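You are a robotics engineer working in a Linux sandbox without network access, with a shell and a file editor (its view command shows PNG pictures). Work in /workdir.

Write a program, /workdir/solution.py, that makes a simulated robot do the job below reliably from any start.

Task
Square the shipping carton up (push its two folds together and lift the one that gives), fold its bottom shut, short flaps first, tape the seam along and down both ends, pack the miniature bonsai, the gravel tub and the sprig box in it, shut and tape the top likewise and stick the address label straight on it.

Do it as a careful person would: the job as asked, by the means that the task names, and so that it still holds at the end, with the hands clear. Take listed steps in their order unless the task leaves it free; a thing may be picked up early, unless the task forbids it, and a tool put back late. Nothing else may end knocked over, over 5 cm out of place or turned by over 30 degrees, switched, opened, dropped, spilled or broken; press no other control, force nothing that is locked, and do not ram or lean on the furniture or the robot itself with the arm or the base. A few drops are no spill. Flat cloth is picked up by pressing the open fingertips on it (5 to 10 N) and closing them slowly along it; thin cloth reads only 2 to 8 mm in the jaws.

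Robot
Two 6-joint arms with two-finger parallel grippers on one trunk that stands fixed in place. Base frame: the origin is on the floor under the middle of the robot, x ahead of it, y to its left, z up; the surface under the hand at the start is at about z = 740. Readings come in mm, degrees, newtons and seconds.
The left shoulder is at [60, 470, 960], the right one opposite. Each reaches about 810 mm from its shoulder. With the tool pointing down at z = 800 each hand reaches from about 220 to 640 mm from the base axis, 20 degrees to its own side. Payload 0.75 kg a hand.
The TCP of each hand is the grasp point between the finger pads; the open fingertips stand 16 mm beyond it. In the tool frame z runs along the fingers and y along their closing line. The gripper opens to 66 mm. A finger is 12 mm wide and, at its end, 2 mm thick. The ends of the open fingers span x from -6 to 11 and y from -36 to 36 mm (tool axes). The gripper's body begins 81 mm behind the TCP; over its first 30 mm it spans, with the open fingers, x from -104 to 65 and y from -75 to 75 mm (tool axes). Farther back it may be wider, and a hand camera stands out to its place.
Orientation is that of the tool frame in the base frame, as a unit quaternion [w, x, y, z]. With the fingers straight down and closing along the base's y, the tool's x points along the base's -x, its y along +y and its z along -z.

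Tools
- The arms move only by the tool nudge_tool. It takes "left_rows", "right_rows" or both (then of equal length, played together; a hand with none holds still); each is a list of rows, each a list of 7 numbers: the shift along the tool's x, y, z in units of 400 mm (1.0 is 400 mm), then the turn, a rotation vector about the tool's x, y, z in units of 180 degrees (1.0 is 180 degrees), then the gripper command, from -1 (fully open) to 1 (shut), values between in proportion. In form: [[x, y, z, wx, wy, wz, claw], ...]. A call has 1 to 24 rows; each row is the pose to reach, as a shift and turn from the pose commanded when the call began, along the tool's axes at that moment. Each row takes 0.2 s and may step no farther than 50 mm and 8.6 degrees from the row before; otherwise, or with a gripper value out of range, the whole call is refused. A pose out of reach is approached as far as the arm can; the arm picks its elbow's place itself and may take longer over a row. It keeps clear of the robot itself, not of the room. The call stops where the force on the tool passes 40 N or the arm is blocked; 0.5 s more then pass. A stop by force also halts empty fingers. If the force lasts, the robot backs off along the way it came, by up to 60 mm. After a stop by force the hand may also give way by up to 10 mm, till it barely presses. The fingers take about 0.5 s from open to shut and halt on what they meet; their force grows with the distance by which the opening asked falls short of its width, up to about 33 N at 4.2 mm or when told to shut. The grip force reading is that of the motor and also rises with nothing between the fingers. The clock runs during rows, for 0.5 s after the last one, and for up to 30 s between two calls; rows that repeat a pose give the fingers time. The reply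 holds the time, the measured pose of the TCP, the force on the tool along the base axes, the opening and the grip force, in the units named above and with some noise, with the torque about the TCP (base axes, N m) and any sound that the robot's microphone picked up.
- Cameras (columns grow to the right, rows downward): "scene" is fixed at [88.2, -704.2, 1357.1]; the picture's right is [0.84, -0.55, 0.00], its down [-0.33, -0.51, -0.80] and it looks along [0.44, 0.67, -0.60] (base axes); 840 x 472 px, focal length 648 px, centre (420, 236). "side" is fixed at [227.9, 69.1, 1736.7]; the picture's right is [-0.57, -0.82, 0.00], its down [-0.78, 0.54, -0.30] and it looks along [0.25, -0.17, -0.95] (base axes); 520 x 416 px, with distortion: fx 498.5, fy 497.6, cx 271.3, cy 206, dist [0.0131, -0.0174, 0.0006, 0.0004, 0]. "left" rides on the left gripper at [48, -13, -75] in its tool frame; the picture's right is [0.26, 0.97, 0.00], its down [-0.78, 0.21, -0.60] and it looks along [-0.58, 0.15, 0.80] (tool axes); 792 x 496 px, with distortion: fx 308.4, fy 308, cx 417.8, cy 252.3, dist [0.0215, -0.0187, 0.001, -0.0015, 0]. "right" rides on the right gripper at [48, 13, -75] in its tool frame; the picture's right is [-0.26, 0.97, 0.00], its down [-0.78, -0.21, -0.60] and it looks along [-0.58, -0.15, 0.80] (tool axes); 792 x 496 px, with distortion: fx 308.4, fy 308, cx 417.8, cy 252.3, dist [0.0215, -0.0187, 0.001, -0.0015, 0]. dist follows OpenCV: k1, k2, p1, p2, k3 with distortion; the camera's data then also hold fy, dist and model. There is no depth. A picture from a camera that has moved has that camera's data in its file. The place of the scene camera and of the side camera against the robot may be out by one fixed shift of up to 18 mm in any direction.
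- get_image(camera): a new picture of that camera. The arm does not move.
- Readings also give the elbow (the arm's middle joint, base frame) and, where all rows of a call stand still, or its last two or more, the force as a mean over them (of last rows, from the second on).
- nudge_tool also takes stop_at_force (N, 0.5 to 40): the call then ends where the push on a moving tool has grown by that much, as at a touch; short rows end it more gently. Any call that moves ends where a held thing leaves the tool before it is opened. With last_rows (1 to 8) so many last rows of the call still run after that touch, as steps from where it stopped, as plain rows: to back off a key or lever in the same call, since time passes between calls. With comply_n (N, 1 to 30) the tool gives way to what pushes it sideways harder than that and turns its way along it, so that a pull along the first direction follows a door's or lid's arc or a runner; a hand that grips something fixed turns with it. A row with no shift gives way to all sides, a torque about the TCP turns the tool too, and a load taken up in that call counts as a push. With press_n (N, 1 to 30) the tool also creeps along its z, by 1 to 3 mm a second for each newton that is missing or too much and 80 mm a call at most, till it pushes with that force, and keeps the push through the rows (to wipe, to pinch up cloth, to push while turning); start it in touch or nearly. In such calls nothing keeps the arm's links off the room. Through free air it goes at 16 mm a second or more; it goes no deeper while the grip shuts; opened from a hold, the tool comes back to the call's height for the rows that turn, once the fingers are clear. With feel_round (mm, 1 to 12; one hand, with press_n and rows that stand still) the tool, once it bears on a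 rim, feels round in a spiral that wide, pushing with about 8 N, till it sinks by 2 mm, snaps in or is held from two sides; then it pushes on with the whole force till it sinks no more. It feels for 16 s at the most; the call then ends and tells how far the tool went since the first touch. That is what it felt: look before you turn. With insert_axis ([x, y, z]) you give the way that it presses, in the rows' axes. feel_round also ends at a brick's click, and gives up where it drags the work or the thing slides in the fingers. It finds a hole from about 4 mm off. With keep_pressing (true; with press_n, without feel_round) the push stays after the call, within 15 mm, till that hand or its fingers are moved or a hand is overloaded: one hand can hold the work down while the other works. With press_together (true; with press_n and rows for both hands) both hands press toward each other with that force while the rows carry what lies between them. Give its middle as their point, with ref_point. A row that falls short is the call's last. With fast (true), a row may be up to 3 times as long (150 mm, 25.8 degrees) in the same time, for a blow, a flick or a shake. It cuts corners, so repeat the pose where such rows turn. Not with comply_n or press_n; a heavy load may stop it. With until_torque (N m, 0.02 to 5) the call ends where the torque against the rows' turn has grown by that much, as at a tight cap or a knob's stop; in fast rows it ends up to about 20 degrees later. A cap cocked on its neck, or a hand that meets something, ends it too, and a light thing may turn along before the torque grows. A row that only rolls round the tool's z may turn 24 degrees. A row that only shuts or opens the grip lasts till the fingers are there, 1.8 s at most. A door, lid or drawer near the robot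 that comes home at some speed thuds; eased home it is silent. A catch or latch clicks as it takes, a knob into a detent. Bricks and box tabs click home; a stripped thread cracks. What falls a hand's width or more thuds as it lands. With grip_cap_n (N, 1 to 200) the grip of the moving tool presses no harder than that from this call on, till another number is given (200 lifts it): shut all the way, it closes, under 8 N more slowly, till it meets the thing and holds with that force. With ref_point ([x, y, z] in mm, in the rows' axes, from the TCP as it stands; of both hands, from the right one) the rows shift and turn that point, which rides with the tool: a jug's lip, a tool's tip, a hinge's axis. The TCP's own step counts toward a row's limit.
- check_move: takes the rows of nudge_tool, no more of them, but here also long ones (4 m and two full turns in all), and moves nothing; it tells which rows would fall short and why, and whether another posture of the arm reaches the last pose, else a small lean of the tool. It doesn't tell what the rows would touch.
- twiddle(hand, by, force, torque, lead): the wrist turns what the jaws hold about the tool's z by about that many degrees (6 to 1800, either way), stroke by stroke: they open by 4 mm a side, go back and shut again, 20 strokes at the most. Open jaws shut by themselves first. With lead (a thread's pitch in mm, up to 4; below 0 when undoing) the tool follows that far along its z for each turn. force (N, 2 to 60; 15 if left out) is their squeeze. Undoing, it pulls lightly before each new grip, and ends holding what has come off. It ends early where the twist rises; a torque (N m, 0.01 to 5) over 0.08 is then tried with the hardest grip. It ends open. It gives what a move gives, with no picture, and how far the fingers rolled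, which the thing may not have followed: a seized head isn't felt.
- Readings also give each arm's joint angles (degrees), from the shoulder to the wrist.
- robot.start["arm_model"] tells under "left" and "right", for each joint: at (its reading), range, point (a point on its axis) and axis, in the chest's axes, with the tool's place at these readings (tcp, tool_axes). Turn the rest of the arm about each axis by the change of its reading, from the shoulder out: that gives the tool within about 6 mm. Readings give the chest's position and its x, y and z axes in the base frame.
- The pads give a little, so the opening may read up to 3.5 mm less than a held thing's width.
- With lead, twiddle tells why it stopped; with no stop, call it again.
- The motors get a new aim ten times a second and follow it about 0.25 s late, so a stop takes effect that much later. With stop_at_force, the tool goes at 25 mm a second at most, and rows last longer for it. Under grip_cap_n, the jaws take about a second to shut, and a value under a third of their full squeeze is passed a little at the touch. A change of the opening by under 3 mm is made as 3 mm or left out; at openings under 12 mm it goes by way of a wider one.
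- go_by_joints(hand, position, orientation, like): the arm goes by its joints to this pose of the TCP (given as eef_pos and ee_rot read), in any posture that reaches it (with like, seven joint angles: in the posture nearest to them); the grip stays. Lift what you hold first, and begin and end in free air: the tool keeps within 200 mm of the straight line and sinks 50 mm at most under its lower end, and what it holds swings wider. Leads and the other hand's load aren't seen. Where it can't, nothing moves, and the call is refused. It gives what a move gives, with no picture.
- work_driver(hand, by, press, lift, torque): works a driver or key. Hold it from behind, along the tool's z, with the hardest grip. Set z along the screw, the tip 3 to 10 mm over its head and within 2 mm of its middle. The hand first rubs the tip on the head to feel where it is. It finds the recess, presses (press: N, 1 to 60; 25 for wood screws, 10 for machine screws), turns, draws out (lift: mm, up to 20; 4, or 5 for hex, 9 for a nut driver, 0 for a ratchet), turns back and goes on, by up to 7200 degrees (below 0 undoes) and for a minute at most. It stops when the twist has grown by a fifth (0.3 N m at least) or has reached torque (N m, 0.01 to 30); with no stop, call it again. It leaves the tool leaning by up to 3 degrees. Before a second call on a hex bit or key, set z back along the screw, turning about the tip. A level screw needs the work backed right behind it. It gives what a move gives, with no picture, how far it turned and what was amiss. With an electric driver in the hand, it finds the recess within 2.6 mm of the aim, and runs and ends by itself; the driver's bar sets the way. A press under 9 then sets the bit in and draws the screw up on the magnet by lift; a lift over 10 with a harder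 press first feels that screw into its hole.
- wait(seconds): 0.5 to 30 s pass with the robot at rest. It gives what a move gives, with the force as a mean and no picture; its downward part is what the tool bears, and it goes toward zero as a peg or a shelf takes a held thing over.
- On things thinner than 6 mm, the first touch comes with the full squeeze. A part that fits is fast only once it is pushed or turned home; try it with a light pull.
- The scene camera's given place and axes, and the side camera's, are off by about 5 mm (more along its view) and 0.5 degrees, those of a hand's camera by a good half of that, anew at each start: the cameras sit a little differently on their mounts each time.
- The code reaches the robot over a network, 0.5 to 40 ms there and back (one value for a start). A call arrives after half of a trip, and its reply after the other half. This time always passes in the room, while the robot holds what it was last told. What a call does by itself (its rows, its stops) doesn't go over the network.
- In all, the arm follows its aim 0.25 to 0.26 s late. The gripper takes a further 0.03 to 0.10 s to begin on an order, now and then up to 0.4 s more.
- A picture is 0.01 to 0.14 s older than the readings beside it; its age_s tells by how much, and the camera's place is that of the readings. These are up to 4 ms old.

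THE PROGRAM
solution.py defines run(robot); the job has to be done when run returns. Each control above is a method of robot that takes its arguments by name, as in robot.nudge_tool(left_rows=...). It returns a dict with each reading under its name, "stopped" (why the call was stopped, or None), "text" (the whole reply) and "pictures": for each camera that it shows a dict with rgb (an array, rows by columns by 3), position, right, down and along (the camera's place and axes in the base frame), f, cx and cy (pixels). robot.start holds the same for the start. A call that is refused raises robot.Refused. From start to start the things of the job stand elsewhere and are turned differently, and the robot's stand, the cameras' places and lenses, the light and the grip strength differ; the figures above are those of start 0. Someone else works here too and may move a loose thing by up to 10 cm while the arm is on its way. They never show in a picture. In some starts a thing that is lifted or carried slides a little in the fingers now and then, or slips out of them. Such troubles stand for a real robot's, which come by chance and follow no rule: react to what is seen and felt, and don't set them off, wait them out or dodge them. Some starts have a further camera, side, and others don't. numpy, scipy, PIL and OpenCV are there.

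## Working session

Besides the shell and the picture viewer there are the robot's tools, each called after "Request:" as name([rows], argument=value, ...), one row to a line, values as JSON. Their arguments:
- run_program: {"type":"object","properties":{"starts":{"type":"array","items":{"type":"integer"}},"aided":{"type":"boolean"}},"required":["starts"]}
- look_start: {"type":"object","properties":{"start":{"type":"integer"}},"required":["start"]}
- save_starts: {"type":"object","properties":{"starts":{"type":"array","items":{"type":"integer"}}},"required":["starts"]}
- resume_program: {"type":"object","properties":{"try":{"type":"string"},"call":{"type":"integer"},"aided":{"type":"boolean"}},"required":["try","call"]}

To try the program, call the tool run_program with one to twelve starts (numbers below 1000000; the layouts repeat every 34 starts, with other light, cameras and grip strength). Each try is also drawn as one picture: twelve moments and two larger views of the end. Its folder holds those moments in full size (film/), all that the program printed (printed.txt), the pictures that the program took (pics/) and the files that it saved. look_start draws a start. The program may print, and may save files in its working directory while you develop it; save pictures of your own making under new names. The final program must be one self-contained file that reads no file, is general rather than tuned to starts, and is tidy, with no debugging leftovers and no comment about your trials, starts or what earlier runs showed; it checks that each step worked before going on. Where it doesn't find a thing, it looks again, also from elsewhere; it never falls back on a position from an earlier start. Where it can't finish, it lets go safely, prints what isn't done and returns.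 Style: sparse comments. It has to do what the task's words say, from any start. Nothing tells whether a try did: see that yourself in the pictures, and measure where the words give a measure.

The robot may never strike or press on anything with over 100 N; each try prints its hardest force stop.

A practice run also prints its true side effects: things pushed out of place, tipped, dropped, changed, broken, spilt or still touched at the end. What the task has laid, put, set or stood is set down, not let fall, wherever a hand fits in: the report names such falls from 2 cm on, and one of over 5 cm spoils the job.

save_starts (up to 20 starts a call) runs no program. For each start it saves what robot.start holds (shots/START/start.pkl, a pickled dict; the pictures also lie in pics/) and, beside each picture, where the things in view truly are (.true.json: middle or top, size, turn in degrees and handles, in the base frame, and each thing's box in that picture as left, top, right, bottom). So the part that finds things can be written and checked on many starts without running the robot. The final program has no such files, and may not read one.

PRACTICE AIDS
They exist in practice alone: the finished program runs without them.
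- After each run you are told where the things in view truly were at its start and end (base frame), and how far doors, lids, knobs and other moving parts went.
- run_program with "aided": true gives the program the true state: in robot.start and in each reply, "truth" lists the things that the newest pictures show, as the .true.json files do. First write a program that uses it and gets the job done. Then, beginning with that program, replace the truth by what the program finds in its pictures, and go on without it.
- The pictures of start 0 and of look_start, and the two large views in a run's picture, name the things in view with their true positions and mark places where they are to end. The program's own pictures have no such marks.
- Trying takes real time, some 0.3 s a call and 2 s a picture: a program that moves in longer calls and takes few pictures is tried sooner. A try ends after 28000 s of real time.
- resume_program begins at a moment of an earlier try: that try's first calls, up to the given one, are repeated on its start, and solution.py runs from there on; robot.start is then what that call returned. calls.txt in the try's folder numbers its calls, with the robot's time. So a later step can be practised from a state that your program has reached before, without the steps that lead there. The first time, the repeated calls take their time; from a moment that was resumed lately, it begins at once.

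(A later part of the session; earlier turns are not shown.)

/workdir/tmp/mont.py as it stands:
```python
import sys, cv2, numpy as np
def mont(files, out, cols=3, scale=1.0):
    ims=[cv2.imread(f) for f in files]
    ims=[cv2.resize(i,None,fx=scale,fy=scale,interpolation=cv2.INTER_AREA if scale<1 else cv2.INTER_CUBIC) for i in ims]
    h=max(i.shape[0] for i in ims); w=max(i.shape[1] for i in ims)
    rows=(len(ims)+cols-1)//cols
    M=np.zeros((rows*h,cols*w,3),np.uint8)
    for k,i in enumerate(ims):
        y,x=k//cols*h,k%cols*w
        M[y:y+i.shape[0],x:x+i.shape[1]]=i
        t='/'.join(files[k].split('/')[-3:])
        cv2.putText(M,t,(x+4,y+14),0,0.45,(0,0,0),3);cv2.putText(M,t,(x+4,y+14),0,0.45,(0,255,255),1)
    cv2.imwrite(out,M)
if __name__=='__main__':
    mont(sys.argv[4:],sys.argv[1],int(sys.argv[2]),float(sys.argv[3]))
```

Request:
run_program(starts=[7], aided=true)

```text
start 7: the program ran to its end; ended at 52 s after 49 calls; force stops 1, the hardest at 50 N; side effects: post gun is still touched; picture: runs/009_start7/film.png
truly, at the start (base frame, mm): shipping carton middle [450.0, -55.0, 742.0], turned -90.0 degrees; miniature bonsai middle [456.0, 315.0, 783.0], turned -162.0 degrees; shipping carton inside top [400.0, -55.0, 818.0], turned -90.0 degrees; gravel tub middle [312.0, 283.0, 771.0], turned 174.0 degrees; sprig box middle [315.0, 152.0, 757.0], turned -12.0 degrees; address label middle [555.0, 220.0, 815.0], turned -90.0 degrees; shipping carton front bottom flap middle [356.0, -55.0, 742.0], turned to 0.0 degrees (shut 90.0, open 0.0); shipping carton left bottom flap middle [360.0, -20.0, 748.0], turned to 0.0 degrees (shut 90.0, open 0.0); shipping carton back bottom flap middle [356.0, -205.0, 751.0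], turned to 0.0 degrees (shut 90.0, open 0.0); shipping carton left wall middle [450.0, -20.0, 748.0], turned to 2.0 degrees (shut 90.0, open 0.0); shipping carton back wall middle [450.0, -205.0, 751.0], turned to 178.0 degrees (shut 90.0, open 0.0); label feeder middle [581.0, 220.0, 777.0], turned -90.0 degrees; shipping carton left top flap middle [540.0, -20.0, 748.0], turned to 0.0 degrees (shut 90.0, open 0.0); shipping carton front top flap middle [544.0, -55.0, 742.0], turned to 0.0 degrees (shut 90.0, open 0.0); shipping carton back top flap middle [544.0, -205.0, 751.0], turned to 0.0 degrees (shut 90.0, open 0.0); red tape gun middle [464.0, -456.0, 769.0], turned 10.0 degrees
truly, at the end (base frame, mm): shipping carton middle [449.0, -54.0, 742.0], turned -90.0 degrees; miniature bonsai middle [456.0, 315.0, 783.0], turned -162.0 degrees; shipping carton inside top [399.0, -55.0, 818.0], turned -90.0 degrees; gravel tub middle [312.0, 283.0, 771.0], turned 174.0 degrees; sprig box middle [315.0, 152.0, 757.0], turned -12.0 degrees; address label middle [555.0, 220.0, 815.0], turned -90.0 degrees; red tape gun middle [378.0, -209.0, 965.0], turned 3.0 degrees; shipping carton left wall middle [448.0, -19.0, 748.0], turned to 2.0 degrees (shut 90.0, open 0.0); shipping carton left bottom flap middle [358.0, -20.0, 748.0], turned to 0.0 degrees (shut 90.0, open 0.0); shipping carton front bottom flap middle [355.0, -55.0, 742.0], turned to 0.0 degrees (shut 90.0, open 0.0); shipping carton left top flap middle [538.0, -18.0, 748.0], turned to 0.0 degrees (shut 90.0, open 0.0); shipping carton front top flap middle [542.0, -53.0, 742.0], turned to 0.0 degrees (shut 90.0, open 0.0); shipping carton back wall middle [450.0, -204.0, 751.0], turned to 178.0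 degrees (shut 90.0, open 0.0); shipping carton back bottom flap middle [356.0, -205.0, 751.0], turned to 0.0 degrees (shut 90.0, open 0.0); shipping carton back top flap middle [544.0, -203.0, 751.0], turned to 0.0 degrees (shut 90.0, open 0.0); label feeder middle [581.0, 220.0, 777.0], turned -90.0 degrees
truly, parts that move: shipping carton front bottom flap turns from 90 (shut) to 0 (open) degrees: 0 at the start, 0 to 0 on the way, 0 at the end; shipping carton left bottom flap turns from 90 (shut) to 0 (open) degrees: 0 at the start, 0 to 0 on the way, 0 at the end; shipping carton back bottom flap turns from 90 (shut) to 0 (open) degrees: 0 at the start, 0 to 0 on the way, 0 at the end; shipping carton left wall turns from 90 (shut) to 0 (open) degrees: 2 at the start, 2 to 2 on the way, 2 at the end; shipping carton back wall turns from 90 (shut) to 0 (open) degrees: 178 at the start, 178 to 178 on the way, 178 at the end; shipping carton left top flap turns from 90 (shut) to 0 (open) degrees: 0 at the start, 0 to 0 on the way, 0 at the end; shipping carton front top flap turns from 90 (shut) to 0 (open) degrees: 0 at the start, 0 to 0 on the way, 0 at the end; shipping carton back top flap turns from 90 (shut) to 0 (open) degrees: 0 at the start, 0 to 0 on the way, 0 at the end
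```

```bash
cd /workdir; ./last | sed 's/|.*red/|/'; P=$(ls -d runs/* | tail -1)/pics; ls $P/*.png | wc -l; python3 tmp/mont.py tmp/m1.png 3 0.7 $(ls $P/*.png | sed -n '6,12p;15p;18p')
```

```text
/workdir/runs/009_start7
grip #11 r:[ 417. -480.  765.] e[-1.  0. -0.] F[2. 1. 2.] o22 | tape gun[ 464 -457  769] y11.0 t0 
up100 #12 r:[ 407. -482.  853.] e[-10.  -1. -12.] F[ 1. -0. -6.] o22 | tape gun[ 454 -459  830] y11.0 t26 
up160 #13 r:[ 410. -483.  912.] e[ -8.  -2. -14.] F[ 1. -0. -7.] o22 | tape gun[ 450 -462  873] y11.0 t42 
up220 #14 r:[ 412. -484.  971.] e[ -5.  -3. -14.] F[ 1. -0. -8.] o22 | tape gun[ 452 -464  932] y10.0 t42 
up280 #15 r:[ 415. -484. 1031.] e[ -3.  -3. -15.] F[-0. -0. -7.] o22 | tape gun[ 454 -464  992] y10.0 t42 
[-57.2 -13.    0.8] [[-0.8 -0.   0.6]
 [ 0.   1.   0. ]
 [-0.6  0.  -0.8]]
yaw #18 r:[ 535. -207. 1037.] e[-1. -3. -7.] F[-6. -2. -5.] o22 | tape gun[ 547 -215  978] y-143.0 t89 
  ! stopped in row 16 (left hand): the force on the tool passed its limit at 50 N (the readings are from after the stop); the commanded pose is now the measured one
low #28 r:[ 465. -201.  990.] e[0. 0. 0.] F[ 0. -0. -7.] o22 | tape gun[ 499 -208  941] y1.0 t91 
z775 #29 r:[ 466. -199.  990.] e[ 0.  2. 12.] F[-2. -1. -3.] o22 | tape gun[ 502 -205  941] y3.0 t91 
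z768 #30 r:[ 467. -198.  985.] e[ 1.  3. 15.] F[ 0.  0. -2.] o22 | tape gun[ 503 -203  937] y5.0 t92 
z763 #31 r:[ 468. -198.  981.] e[ 2.  3. 16.] F[ 0.  1. -2.] o22 | tape gun[ 504 -204  933] y4.0 t92 
z758 #32 r:[ 468. -198.  975.] e[ 2.  3. 15.] F[-0. -0. -2.] o22 | tape gun[ 504 -204  927] y4.0 t92 
z753 #33 r:[ 469. -198.  971.] e[ 3.  2. 15.] F[ 1.  0. -1.] o22 | tape gun[ 505 -204  922] y4.0 t92 
pull #36 r:[ 441. -199.  962.] e[5. 1. 8.] F[ 5.  2. -3.] o22 | tape gun[ 477 -205  914] y4.0 t91 
pull #38 r:[ 412. -200.  962.] e[6. 1. 7.] F[ 5.  2. -4.] o22 | tape gun[ 447 -206  914] y4.0 t91 
pull #40 r:[ 382. -200.  962.] e[6. 0. 7.] F[ 5.  2. -3.] o22 | tape gun[ 417 -206  914] y3.0 t91 
pull #42 r:[ 353. -201.  962.] e[ 7. -0.  7.] F[ 5.  1. -3.] o22 | tape gun[ 388 -206  913] y4.0 t92 
lift #44 r:[ 346. -203.  973.] e[-0. -2. -1.] F[-0.  0. -7.] o22 | tape gun[ 381 -209  924] y3.0 t91 
lift #46 r:[ 346. -203.  994.] e[-0. -2. -1.] F[ 0.  0. -7.] o22 | tape gun[ 380 -209  944] y3.0 t91 
lift #48 r:[ 344. -203. 1014.] e[-2. -2. -1.] F[ 1.  0. -8.] o22 | tape gun[ 378 -208  965] y3.0 t91 
19
```

```bash
cd /workdir && ls dev tmp runs && cat mk last
```

```text
dev:
aid.py
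base.py
kin.py
rig.py
x_cal.py
x_gun.py
x_hull.py
x_sq.py

runs:
003_start0
004_start1
004_start7
005_start7
006_start7
007_start7
008_start7
009_start7

tmp:
an1.py
an2.py
an3.py
an4.py
cal_004_start1.pkl
cal_004_start7.pkl
dims.py
g1.py
hull.py
hull0.npy
hull66.npy
m1.png
m2.png
m3.png
mont.py
tab.py
#!/bin/bash
cd /workdir; cat dev/base.py dev/rig.py dev/aid.py "$@" > solution.py; python3 -m py_compile solution.py
#!/bin/bash
d=$(ls -d /workdir/runs/* | tail -${1:-1} | head -1); echo $d; grep -v '^ *$' $d/out.txt | cut -c1-${2:-220}
```

View /workdir/tmp/m1.png

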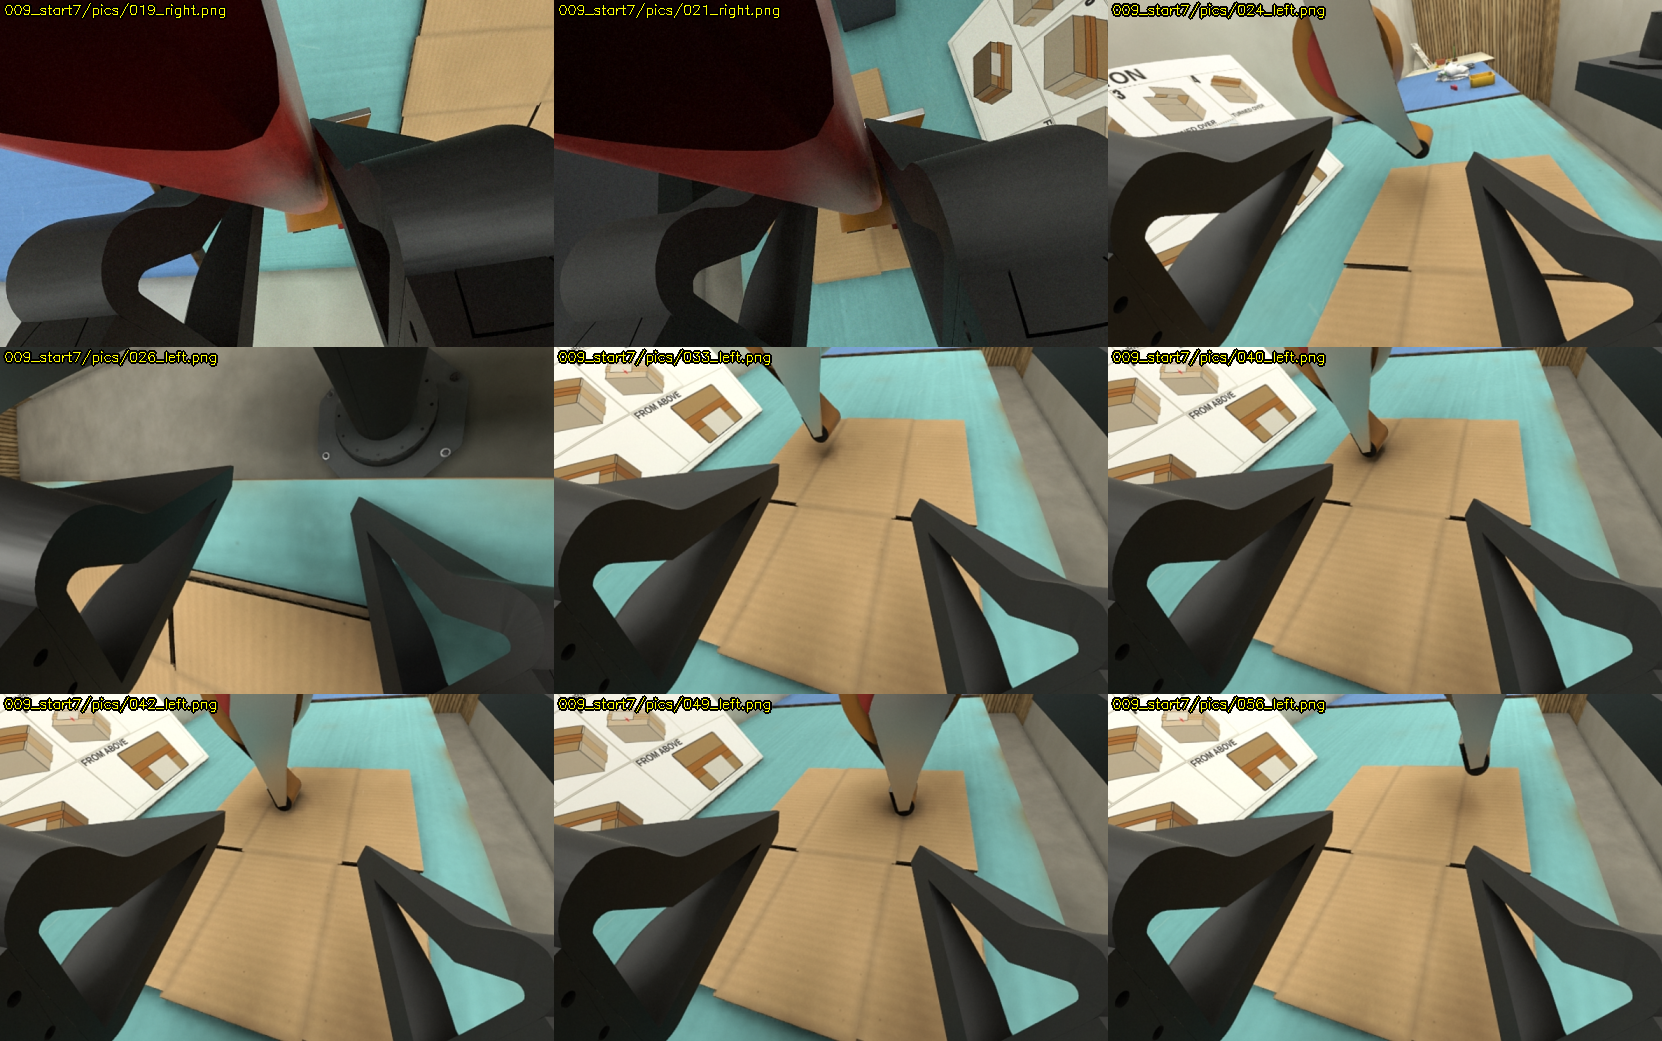

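```bash
cd /workdir && cat dev/base.py dev/rig.py dev/aid.py
```

```text
import numpy as np, cv2, pickle
from scipy.spatial.transform import Rotation as Rot
SIDE={'left':-1,'right':1}
HANDS=('left','right')
TOOL=np.array([[0,0,1.],[0,1,0],[-1,0,0]])
QLO=np.array([-175,-104,2,-175,-105,-175.]); QHI=np.array([175,70,178,175,126,175.])
def rx(a): c,s=np.cos(a),np.sin(a); return np.array([[1,0,0],[0,c,-s],[0,s,c]])
def ry(a): c,s=np.cos(a),np.sin(a); return np.array([[c,0,s],[0,1,0],[-s,0,c]])
def rz(a): c,s=np.cos(a),np.sin(a); return np.array([[c,-s,0],[s,c,0],[0,0,1]])
def q2R(q): return Rot.from_quat([q[1],q[2],q[3],q[0]]).as_matrix()
def R2q(R): q=Rot.from_matrix(R).as_quat(); return [float(q[3]),float(q[0]),float(q[1]),float(q[2])]
def rv(R): return Rot.from_matrix(R).as_rotvec()
def ex(w): return Rot.from_rotvec(w).as_matrix()
def unit(v): v=np.array(v,float); return v/np.linalg.norm(v)
def frame(z,y):
    z=unit(z); y=np.array(y,float); y=unit(y-z*(y@z))
    return np.stack([np.cross(y,z),y,z],1)
def chain(h,q):
    s=SIDE[h]; q=np.radians(q)
    S=np.array([60,-470.*s,960]); R1=rz(s*q[0]); R2=R1@ry(q[1]); E=S+R2@[60,0,300]
    R3=R2@ry(q[2]-np.pi/2); W=E+R3@[300,0,0]; R4=R3@rx(s*q[3]); R5=R4@ry(q[4]); R6=R5@rx(s*q[5])
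    T=W+R6@[199.6,0,0]
    return T,R6@TOOL,np.array([S,S,E,W,W,W]),np.array([s*R1[:,2],R2[:,1],R3[:,1],s*R4[:,0],R5[:,1],s*R6[:,0]])
def fk(h,q): return chain(h,q)[:2]
def ik(h,p,R,near=None):
    s=SIDE[h]; R6=R@TOOL.T; W=p-R6[:,0]*199.6-[60,-470.*s,960]
    a=np.arctan2(W[1],W[0]); r=np.hypot(W[0],W[1]); d=np.hypot(r,W[2]); U=np.hypot(60,300)
    if d>U+300-1 or d<60: return None
    up=np.arctan2(r,W[2])-np.arccos((U*U+d*d-9e4)/(2*U*d)); q2=up-np.arctan2(60,300)
    pitch=np.arctan2(-(W[2]-U*np.cos(up)),r-U*np.sin(up))
    M=(rz(a)@ry(pitch)).T@R6; best=None
    for sg in(1,-1):
        q5=sg*np.arccos(np.clip(M[0,0],-1,1)); q4=np.arctan2(sg*M[1,0],-sg*M[2,0]); q6=np.arctan2(sg*M[0,1],sg*M[0,2])
        q=np.degrees([s*a,q2,pitch-q2+np.pi/2,s*q4,q5,s*q6])
        if near is None: return q
        q[[3,5]]+=360*np.round((np.asarray(near)[[3,5]]-q[[3,5]])/360)
        if best is None or np.abs(q-near).sum()<np.abs(best-near).sum(): best=q
    return best
def margin(q): return -99 if q is None else min((q-QLO).min(),(QHI-q).min())
def q6(r,h): q=r[h+'_joint angles']; return np.array(q[:2]+q[3:],float)
def jac(h,q):
    T,R,P,A=chain(h,q); return np.vstack([np.cross(A,T-P).T/1000,A.T])
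class Log:
    def __init__(s,robot): s.r=robot; s.start=robot.start; s.Refused=robot.Refused; s.log=[('start',{},robot.start)]
    def __getattr__(s,n):
        def f(**kw):
            r=getattr(s.r,n)(**kw); s.log.append((n,kw,r)); return r
        return f
    def note(s,**kw): s.log.append(('note',kw,{}))
    def save(s):
        out=[]
        for n,kw,r in s.log:
            r=dict(r); r['pictures']={c:dict(p,rgb=cv2.imencode('.jpg',p['rgb'],[1,96])[1]) for c,p in r.get('pictures',{}).items()}; out.append((n,kw,r))
        pickle.dump(out,open('log.pkl','wb'))
def load(d):
    L=pickle.load(open(d+'/log.pkl','rb'))
    for n,kw,r in L:
        for p in r['pictures'].values(): p['rgb']=cv2.imdecode(p['rgb'],1)
    return L
class Cam:
    def __init__(s,pic):
        s.rgb=pic['rgb']; s.p=np.array(pic['position'],float)
        U,_,V=np.linalg.svd(np.array([pic['right'],pic['down'],pic['along']],float).T); s.R=U@V
        s.f=np.array([pic['f'],pic.get('fy',pic['f'])]); s.c=np.array([pic['cx'],pic['cy']])-0.5
        s.k=np.array(pic.get('dist',[0]*5),float); s.h,s.w=s.rgb.shape[:2]
    def warp(s,x,y):
        r2=np.minimum(x*x+y*y,3.2); k=s.k; a=1+r2*(k[0]+r2*(k[1]+r2*k[4]))
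        return x*a+2*k[2]*x*y+k[3]*(r2+2*x*x),y*a+k[2]*(r2+2*y*y)+2*k[3]*x*y
    def px(s,P):
        X=(np.asarray(P,float)-s.p)@s.R; z=np.maximum(X[...,2],1.)
        x,y=s.warp(np.clip(X[...,0]/z,-4,4),np.clip(X[...,1]/z,-4,4))
        return np.stack([x,y],-1)*s.f+s.c
    def ray(s,uv):
        d=(np.asarray(uv,float)-s.c)/s.f; x,y=d[...,0].copy(),d[...,1].copy()
        for _ in range(12):
            a,b=s.warp(x,y); x+=d[...,0]-a; y+=d[...,1]-b
        return np.stack([x,y,np.ones_like(x)],-1)@s.R.T
    def at(s,uv,z):
        d=s.ray(uv); return s.p+d*((z-s.p[2])/d[...,2])[...,None]
def truecam(pic,rd,h,dq,mount=(0,0,0,0,0,0)):
    c=Cam(pic); q=q6(rd,h); a,A=fk(h,q); b,B=fk(h,q+dq); m=np.array(mount,float)
    b=b+B@m[:3]; B=B@ex(np.radians(m[3:]))
    c.p=b+B@A.T@(c.p-a); c.R=B@A.T@c.R; return c
def rect(cam,o,u,v,ur,vr,s=2.):
    U,V=np.meshgrid(np.arange(ur[0],ur[1],1/s),np.arange(vr[1],vr[0],-1/s))
    uv=cam.px(np.array(o)+U[...,None]*u+V[...,None]*v).astype(np.float32)
    return cv2.remap(cam.rgb,uv[...,0],uv[...,1],cv2.INTER_CUBIC)
def grid(im,ur,vr,s,d=20):
    im=np.ascontiguousarray(im[...,::-1]); o=im.copy()
    for x in range(int(np.ceil(ur[0]/d))*d,int(ur[1]),d):
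        cv2.line(o,(int((x-ur[0])*s),0),(int((x-ur[0])*s),9999),(255,255,255)); 
    for y in range(int(np.ceil(vr[0]/d))*d,int(vr[1]),d):
        cv2.line(o,(0,int((vr[1]-y)*s)),(9999,int((vr[1]-y)*s)),(255,255,255))
    im=cv2.addWeighted(im,.7,o,.3,0)
    for x in range(int(np.ceil(ur[0]/d))*d,int(ur[1]),d): cv2.putText(im,str(x),(int((x-ur[0])*s)+1,10),0,.35,(0,255,255))
    for y in range(int(np.ceil(vr[0]/d))*d,int(vr[1]),d): cv2.putText(im,str(y),(0,int((vr[1]-y)*s)-2),0,.35,(0,255,255))
    return im
TABLE=740.
UP=np.array([0,0,1.])
def grip_value(mm): return float(np.clip(1-mm/33.,-1,1))
class Rig:
    def __init__(s,robot):
        s.r=robot; s.last=robot.start
        s.dq={h:np.zeros(6) for h in HANDS}
        s.mount={h:(np.array([48.3,12.9*SIDE[h],-75.]),None) for h in HANDS}
        s.cmd={h:s.read(h) for h in HANDS}
        s.gap={h:(66. if s.last[h+'_opening']>60 else s.last[h+'_opening']) if s.last[h+'_grasp_force']<8 else 0. for h in HANDS}
    def read(s,h): return np.array(s.last[h+'_eef_pos'],float),q2R(s.last[h+'_ee_rot'])
    def q(s,h): return q6(s.last,h)
    def force(s,h): return np.array(s.last[h+'_force'],float)
    def shift(s,h,p,R,near,sign):
        q=ik(h,p,R,near)
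        if q is None: raise ValueError(f'{h} hand cannot reach {np.round(p)}')
        return fk(h,q+sign*s.dq[h])+(q,)
    def pose(s,h):
        p,R=s.read(h); a,A=fk(h,s.q(h)); b,B=fk(h,s.q(h)+s.dq[h])
        return p+b-a,B@A.T@R
    def aim(s,h):
        p,R=s.cmd[h]; a,A=fk(h,s.q(h)); b,B=fk(h,s.q(h)+s.dq[h])
        return p+b-a,B@A.T@R
    def play(s,paths,leak=0.,**kw):
        n=max(len(v) for v in paths.values()); i=0
        nom={}
        for h,v in paths.items():
            q=s.q(h); nom[h]=[]
            for k in range(n):
                p,R,g=v[min(k,len(v)-1)]
                p,R,q=s.shift(h,p,R,q,-1); nom[h].append((p,R,g))
                if margin(q)<0 or abs(q[4])<10: raise ValueError(f'{h} joint limit {q.round()}')
        rows={h:[] for h in paths}; prev={h:s.cmd[h] for h in paths}
        for k in range(n):
            m=max(max(np.linalg.norm(nom[h][k][0]-prev[h][0])/49,np.linalg.norm(rv(prev[h][1].T@nom[h][k][1]))/np.radians(8.4)) for h in paths)
            m=max(1,int(np.ceil(m)))
            for h in paths:
                p,R,g=nom[h][k]; p0,R0=prev[h]; w=rv(R0.T@R)
                rows[h]+=[(p0+(p-p0)*j/m,R0@ex(w*j/m),g) for j in range(1,m+1)]; prev[h]=(p,R)
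        n=len(next(iter(rows.values()))); per=int(np.ceil(n/np.ceil(n/24)))
        for i in range(0,n,per):
            args={}
            for h in paths:
                p0,R0=s.cmd[h]; args[h+'_rows']=[]
                for p,R,g in rows[h][i:i+per]:
                    if g is not None: s.gap[h]=g
                    args[h+'_rows'].append([float(v) for v in(*(R0.T@(p-p0)/400),*(rv(R0.T@R)/np.pi),grip_value(s.gap[h]))])
                s.cmd[h]=(p,R)
            s.last=s.r.nudge_tool(**args,**kw)
            why=s.last['stopped'] or next((l for l in s.last['text'].split('\n') if 'out of reach' in l),None)
            if why:
                print('  !',why)
                for h in paths: s.cmd[h]=s.read(h)
                return why
        for h in paths:
            if leak: s.resync(h,leak)
    def resync(s,h,k=1.):
        p,R=s.cmd[h]; a,A=s.read(h); s.cmd[h]=(p+k*(a-p),R@ex(k*rv(R.T@A)))
    def line(s,h,p,R=None,g=None,step=45.,start=None,n=None):
        p0,R0=start or s.aim(h); R=R0 if R is None else R; p=np.array(p,float); w=rv(R0.T@R)
        n=n or int(max(1,np.ceil(np.linalg.norm(p-p0)/step),np.ceil(np.degrees(np.linalg.norm(w))/8)))
        return [(p0+(p-p0)*k/n,R0@ex(w*k/n),g) for k in range(1,n+1)]
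    def jline(s,h,p,R,g=None,like=None):
        q0=s.q(h)+s.dq[h]; q1=ik(h,np.array(p,float),R,like)
        if q1 is None: raise ValueError(f'{h} hand cannot reach {np.round(p)}')
        q1[[3,5]]=(q1[[3,5]]+180)%360-180
        ts=np.linspace(0,1,60); P=[fk(h,q0+(q1-q0)*t) for t in ts]
        c=np.r_[0,np.cumsum([max(np.linalg.norm(b[0]-a[0])/44,np.linalg.norm(rv(a[1].T@b[1]))/np.radians(7.6),np.abs(q1-q0).max()/59/12) for a,b in zip(P,P[1:])])]
        n=max(1,int(np.ceil(c[-1])))
        return [fk(h,q0+(q1-q0)*t)+(g,) for t in np.interp(np.arange(1,n+1)/n*c[-1],c,ts)]
    def move(s,h,p,R=None,g=None,step=45.,**kw): return s.play({h:s.line(h,p,R,g,step)},**kw)
    def jmove(s,h,p,R,g=None,like=None): return s.play({h:s.jline(h,p,R,g,like)},leak=.5)
    def settle(s,goals,tol=1.2,tries=3):
        for _ in range(tries):
            paths={}
            for h,(p,R) in goals.items():
                a,A=s.pose(h); e=np.array(p)-a; w=rv(R@A.T); c,C=s.aim(h)
                if np.linalg.norm(e)>tol or np.linalg.norm(w)>.02: paths[h]=[(c+e,ex(w)@C,None)]
            if not paths: break
            s.play(paths)
        for h in goals: s.resync(h)
    def grip(s,h,g,n=3,**kw): return s.play({h:[s.aim(h)+(g,)]*n},**kw)
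    def wait(s,t): s.last=s.r.wait(seconds=t)
    def look(s,name):
        r=s.r.get_image(camera=name); s.seen=r; return Cam(r['pictures'][name])
np.set_printoptions(suppress=True,linewidth=170,precision=1)
DQ={7:{'left':[.57,-.08,.19,-1.95,.07,-.21],'right':[-1.09,.26,.15,4.09,-1.73,1.7]},1:{'left':[.08,.22,-.36,-.13,.24,3.56],'right':[-.11,-.09,.37,.55,-.93,.25]}}
def truth(b):
    T={}
    for n,kw,r in b.r.log[::-1]:
        if 'truth' in r: return {t['name'].replace('shipping carton ','').replace('shipping ',''):t for t in r['truth']}
def show(b,tag,hands=HANDS,more=()):
    T=truth(b); o=f'{tag} #{len([l for l in b.r.log if l[0] not in("note","start")])}'
    for h in hands: o+=f' {h[0]}:{b.pose(h)[0].round()} e{(b.pose(h)[0]-b.aim(h)[0]).round()} F{b.force(h).round()} o{b.last[h+"_opening"]:.0f}'
    ang=' '.join(''.join(w[0] if w!='back' else 'k' for w in n.split()[:2])+'%d'%T[n]['now'] for n in sorted(T) if 'now' in T[n] and (abs(T[n]['now'])>=1))
    c=T.get('carton'); o+=' | '+ang+(f" C{np.array(c['centre']).astype(int)} y{c['yaw']:.0f} t{c['tilt']}" if c else '')
    for m in more:
        if m in T: o+=f" {m}{np.array(T[m]['centre']).astype(int)} y{T[m].get('yaw')} t{T[m].get('tilt')}"
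    x={k:str(v)[:70] for k,v in b.last.items() if k=="stopped" and v or 'sound' in k or 'hear' in k}
    print(o,x or '')
def run(robot):
    import sys,traceback
    old=sys.stdout; sys.stdout=open('out.txt','w')
    robot=Log(robot); b=Rig(robot)
    try: main(b)
    except Exception: print(traceback.format_exc(limit=-3))
    finally: robot.save(); sys.stdout.close(); sys.stdout=old
def tilt(head,down):
    a=np.radians(down); return unit(head)*np.cos(a)-UP*np.sin(a)
def best(h,p,z,y):
    c=[frame(z,y),frame(z,-np.array(y))]
    return max(c,key=lambda R:-999 if ik(h,p,R) is None else -abs(ik(h,p,R)[5]))
def camlook(h,eye,target,roll=0.,axis=(-.3,0,.95)):
    ax=unit([axis[0],axis[1]-.1*SIDE[h],axis[2]]); d=unit(np.array(target,float)-eye); bestv=None
    A=frame(ax,[0,1,0])
    for a in range(0,360,15):
        R=frame(d,np.cross(d,[.3,.2,1]))@rz(np.radians(a))@A.T; p=eye-R@[48,13*SIDE[h],-75]; q=ik(h,p,R)
        if q is None or q[4]<15 or abs(q[3])>150: continue
        sc=-abs(q[5]-roll)-max(0,40-q[2])*5
        if bestv is None or sc>bestv[0]: bestv=(sc,p,R)
    return bestv[1:]
```

```bash
cd /workdir && ls runs/009_start7/pics/*.png | xargs -n1 basename | tr '\n' ' '; cat dev/x_gun.py; ./last; python3 - <<'E'
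import cv2,numpy as np
fs=[('024_left',(240,0,480,260)),('033_left',(280,0,500,200)),('040_left',(280,0,500,200)),('042_left',(300,0,520,200)),('049_left',(390,0,610,200)),('056_left',(420,0,640,200))]
o=[]
for f,(a,b,c,d) in fs:
    im=cv2.imread(f'runs/009_start7/pics/{f}.png')[b:d,a:c]; o.append(cv2.resize(im,(520,480),interpolation=cv2.INTER_CUBIC))
cv2.imwrite('tmp/m2.png',np.vstack([np.hstack(o[:3]),np.hstack(o[3:])]))
E
```

```text
000_left.png 000_right.png 000_scene.png 000_side.png 013_right.png 019_right.png 021_right.png 024_left.png 026_left.png 033_left.png 040_left.png 042_left.png 045_left.png 047_left.png 049_left.png 052_left.png 054_left.png 056_left.png 057_scene.png G_=['red tape gun']
BETA=np.radians(55)
GP=np.array([-50,-17,-3.]); GR=frame([np.cos(BETA),0,-np.sin(BETA)],[0,1,0]); ROL=np.array([144,-50,0.])
def gunpose(roller,P,phi):
    f=np.radians(phi); a=-(P*np.cos(f)+UP*np.sin(f)); bb=-P*np.sin(f)+UP*np.cos(f); G=np.stack([a,bb,np.cross(a,bb)],1)
    return np.array(roller)+G@(GP-ROL),G@GR
def main(b):
    global GR,GP
    b.dq={h:np.array(v) for h,v in DQ[7].items()}
    G0=rz(np.radians(10)); C=np.array([464,-456,769.]); p=C+G0@GP; R=G0@frame(-UP,[0,1,0])
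    b.jmove('right',p+UP*120,R,66); b.move('right',p+UP*40); b.settle({'right':(p+UP*40,R)}); b.move('right',p,step=15); b.settle({'right':(p,R)})
    b.grip('right',0,5); b.look('right'); show(b,'grip',['right'],G_)
    for k in(100,160,220,280):
        b.move('right',p+UP*k,step=15); show(b,f'up{k}',['right'],G_)
    t=truth(b)['red tape gun']; G=rz(np.radians(t['yaw']))@ry(np.radians(t['tilt'])); p,R=b.pose('right'); GP=G.T@(p-t['centre']); GR=G.T@R; print(GP,GR); b.look('right')
    P=np.array([-1.,0,0]); r0=np.array([500,-200,850.])
    b.jmove('right',*gunpose(r0,P,90)); b.look('right'); show(b,'yaw',['right'],G_)
    for eye in([440,-20,900],[340,-50,900]):
        b.jmove('left',*camlook('left',np.array(eye)+[0,60,30.],r0+UP*30)); b.look('left')
    b.jmove('left',*camlook('left',np.array([380,60,930.]),[470,-200,770]))
    r0[2]=790; b.move('right',*gunpose(r0,P,70)); b.settle({'right':gunpose(r0,P,70)}); b.look('left'); show(b,'low',['right'],G_)
    for z in(775,768,763,758,753):
        r0[2]=z; b.move('right',*gunpose(r0,P,70),step=5); show(b,f'z{z}',['right'],G_)
    b.look('left')
    for k in range(4):
        r0+=P*30; b.move('right',*gunpose(r0,P,70),step=5); b.look('left'); show(b,'pull',['right'],G_)
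    for k in range(3):
        r0+=UP*20; b.move('right',*gunpose(r0,P,70),step=5); b.look('left'); show(b,'lift',['right'],G_)
    b.look('scene')
/workdir/runs/009_start7
grip #11 r:[ 417. -480.  765.] e[-1.  0. -0.] F[2. 1. 2.] o22 | kw178 lw2 rw2 C[450 -55 742] y-90 t0 red tape gun[ 464 -457  769] y11.0 t0 
up100 #12 r:[ 407. -482.  853.] e[-10.  -1. -12.] F[ 1. -0. -6.] o22 | kw178 lw2 rw2 C[450 -55 742] y-90 t0 red tape gun[ 454 -459  830] y11.0 t26 
up160 #13 r:[ 410. -483.  912.] e[ -8.  -2. -14.] F[ 1. -0. -7.] o22 | kw178 lw2 rw2 C[450 -55 742] y-90 t0 red tape gun[ 450 -462  873] y11.0 t42 
up220 #14 r:[ 412. -484.  971.] e[ -5.  -3. -14.] F[ 1. -0. -8.] o22 | kw178 lw2 rw2 C[450 -55 742] y-90 t0 red tape gun[ 452 -464  932] y10.0 t42 
up280 #15 r:[ 415. -484. 1031.] e[ -3.  -3. -15.] F[-0. -0. -7.] o22 | kw178 lw2 rw2 C[450 -55 742] y-90 t0 red tape gun[ 454 -464  992] y10.0 t42 
[-57.2 -13.    0.8] [[-0.8 -0.   0.6]
 [ 0.   1.   0. ]
 [-0.6  0.  -0.8]]
yaw #18 r:[ 535. -207. 1037.] e[-1. -3. -7.] F[-6. -2. -5.] o22 | kw178 lw2 C[450 -55 742] y-90 t0 red tape gun[ 547 -215  978] y-143.0 t89 
  ! stopped in row 16 (left hand): the force on the tool passed its limit at 50 N (the readings are from after the stop); the commanded pose is now the measured one
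low #28 r:[ 465. -201.  990.] e[0. 0. 0.] F[ 0. -0. -7.] o22 | kw178 lw2 C[449 -54 742] y-90 t0 red tape gun[ 499 -208  941] y1.0 t91 
z775 #29 r:[ 466. -199.  990.] e[ 0.  2. 12.] F[-2. -1. -3.] o22 | kw178 lw2 C[449 -54 742] y-90 t0 red tape gun[ 502 -205  941] y3.0 t91 
z768 #30 r:[ 467. -198.  985.] e[ 1.  3. 15.] F[ 0.  0. -2.] o22 | kw178 lw2 C[449 -54 742] y-90 t0 red tape gun[ 503 -203  937] y5.0 t92 
z763 #31 r:[ 468. -198.  981.] e[ 2.  3. 16.] F[ 0.  1. -2.] o22 | kw178 lw2 C[449 -54 742] y-90 t0 red tape gun[ 504 -204  933] y4.0 t92 
z758 #32 r:[ 468. -198.  975.] e[ 2.  3. 15.] F[-0. -0. -2.] o22 | kw178 lw2 C[449 -54 742] y-90 t0 red tape gun[ 504 -204  927] y4.0 t92 
z753 #33 r:[ 469. -198.  971.] e[ 3.  2. 15.] F[ 1.  0. -1.] o22 | kw178 lw2 C[449 -54 742] y-90 t0 red tape gun[ 505 -204  922] y4.0 t92 
pull #36 r:[ 441. -199.  962.] e[5. 1. 8.] F[ 5.  2. -3.] o22 | kw178 lw2 C[449 -54 745] y-90 t1 red tape gun[ 477 -205  914] y4.0 t91 
pull #38 r:[ 412. -200.  962.] e[6. 1. 7.] F[ 5.  2. -4.] o22 | kw178 lw2 C[449 -54 745] y-90 t2 red tape gun[ 447 -206  914] y4.0 t91 
pull #40 r:[ 382. -200.  962.] e[6. 0. 7.] F[ 5.  2. -3.] o22 | kw178 lw2 C[449 -54 745] y-90 t2 red tape gun[ 417 -206  914] y3.0 t91 
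pull #42 r:[ 353. -201.  962.] e[ 7. -0.  7.] F[ 5.  1. -3.] o22 | kw178 lw2 C[449 -54 746] y-90 t2 red tape gun[ 388 -206  913] y4.0 t92 
lift #44 r:[ 346. -203.  973.] e[-0. -2. -1.] F[-0.  0. -7.] o22 | kw178 lw2 C[449 -54 742] y-90 t0 red tape gun[ 381 -209  924] y3.0 t91 
lift #46 r:[ 346. -203.  994.] e[-0. -2. -1.] F[ 0.  0. -7.] o22 | kw178 lw2 C[449 -54 742] y-90 t0 red tape gun[ 380 -209  944] y3.0 t91 
lift #48 r:[ 344. -203. 1014.] e[-2. -2. -1.] F[ 1.  0. -8.] o22 | kw178 lw2 C[449 -54 742] y-90 t0 red tape gun[ 378 -208  965] y3.0 t91 
```

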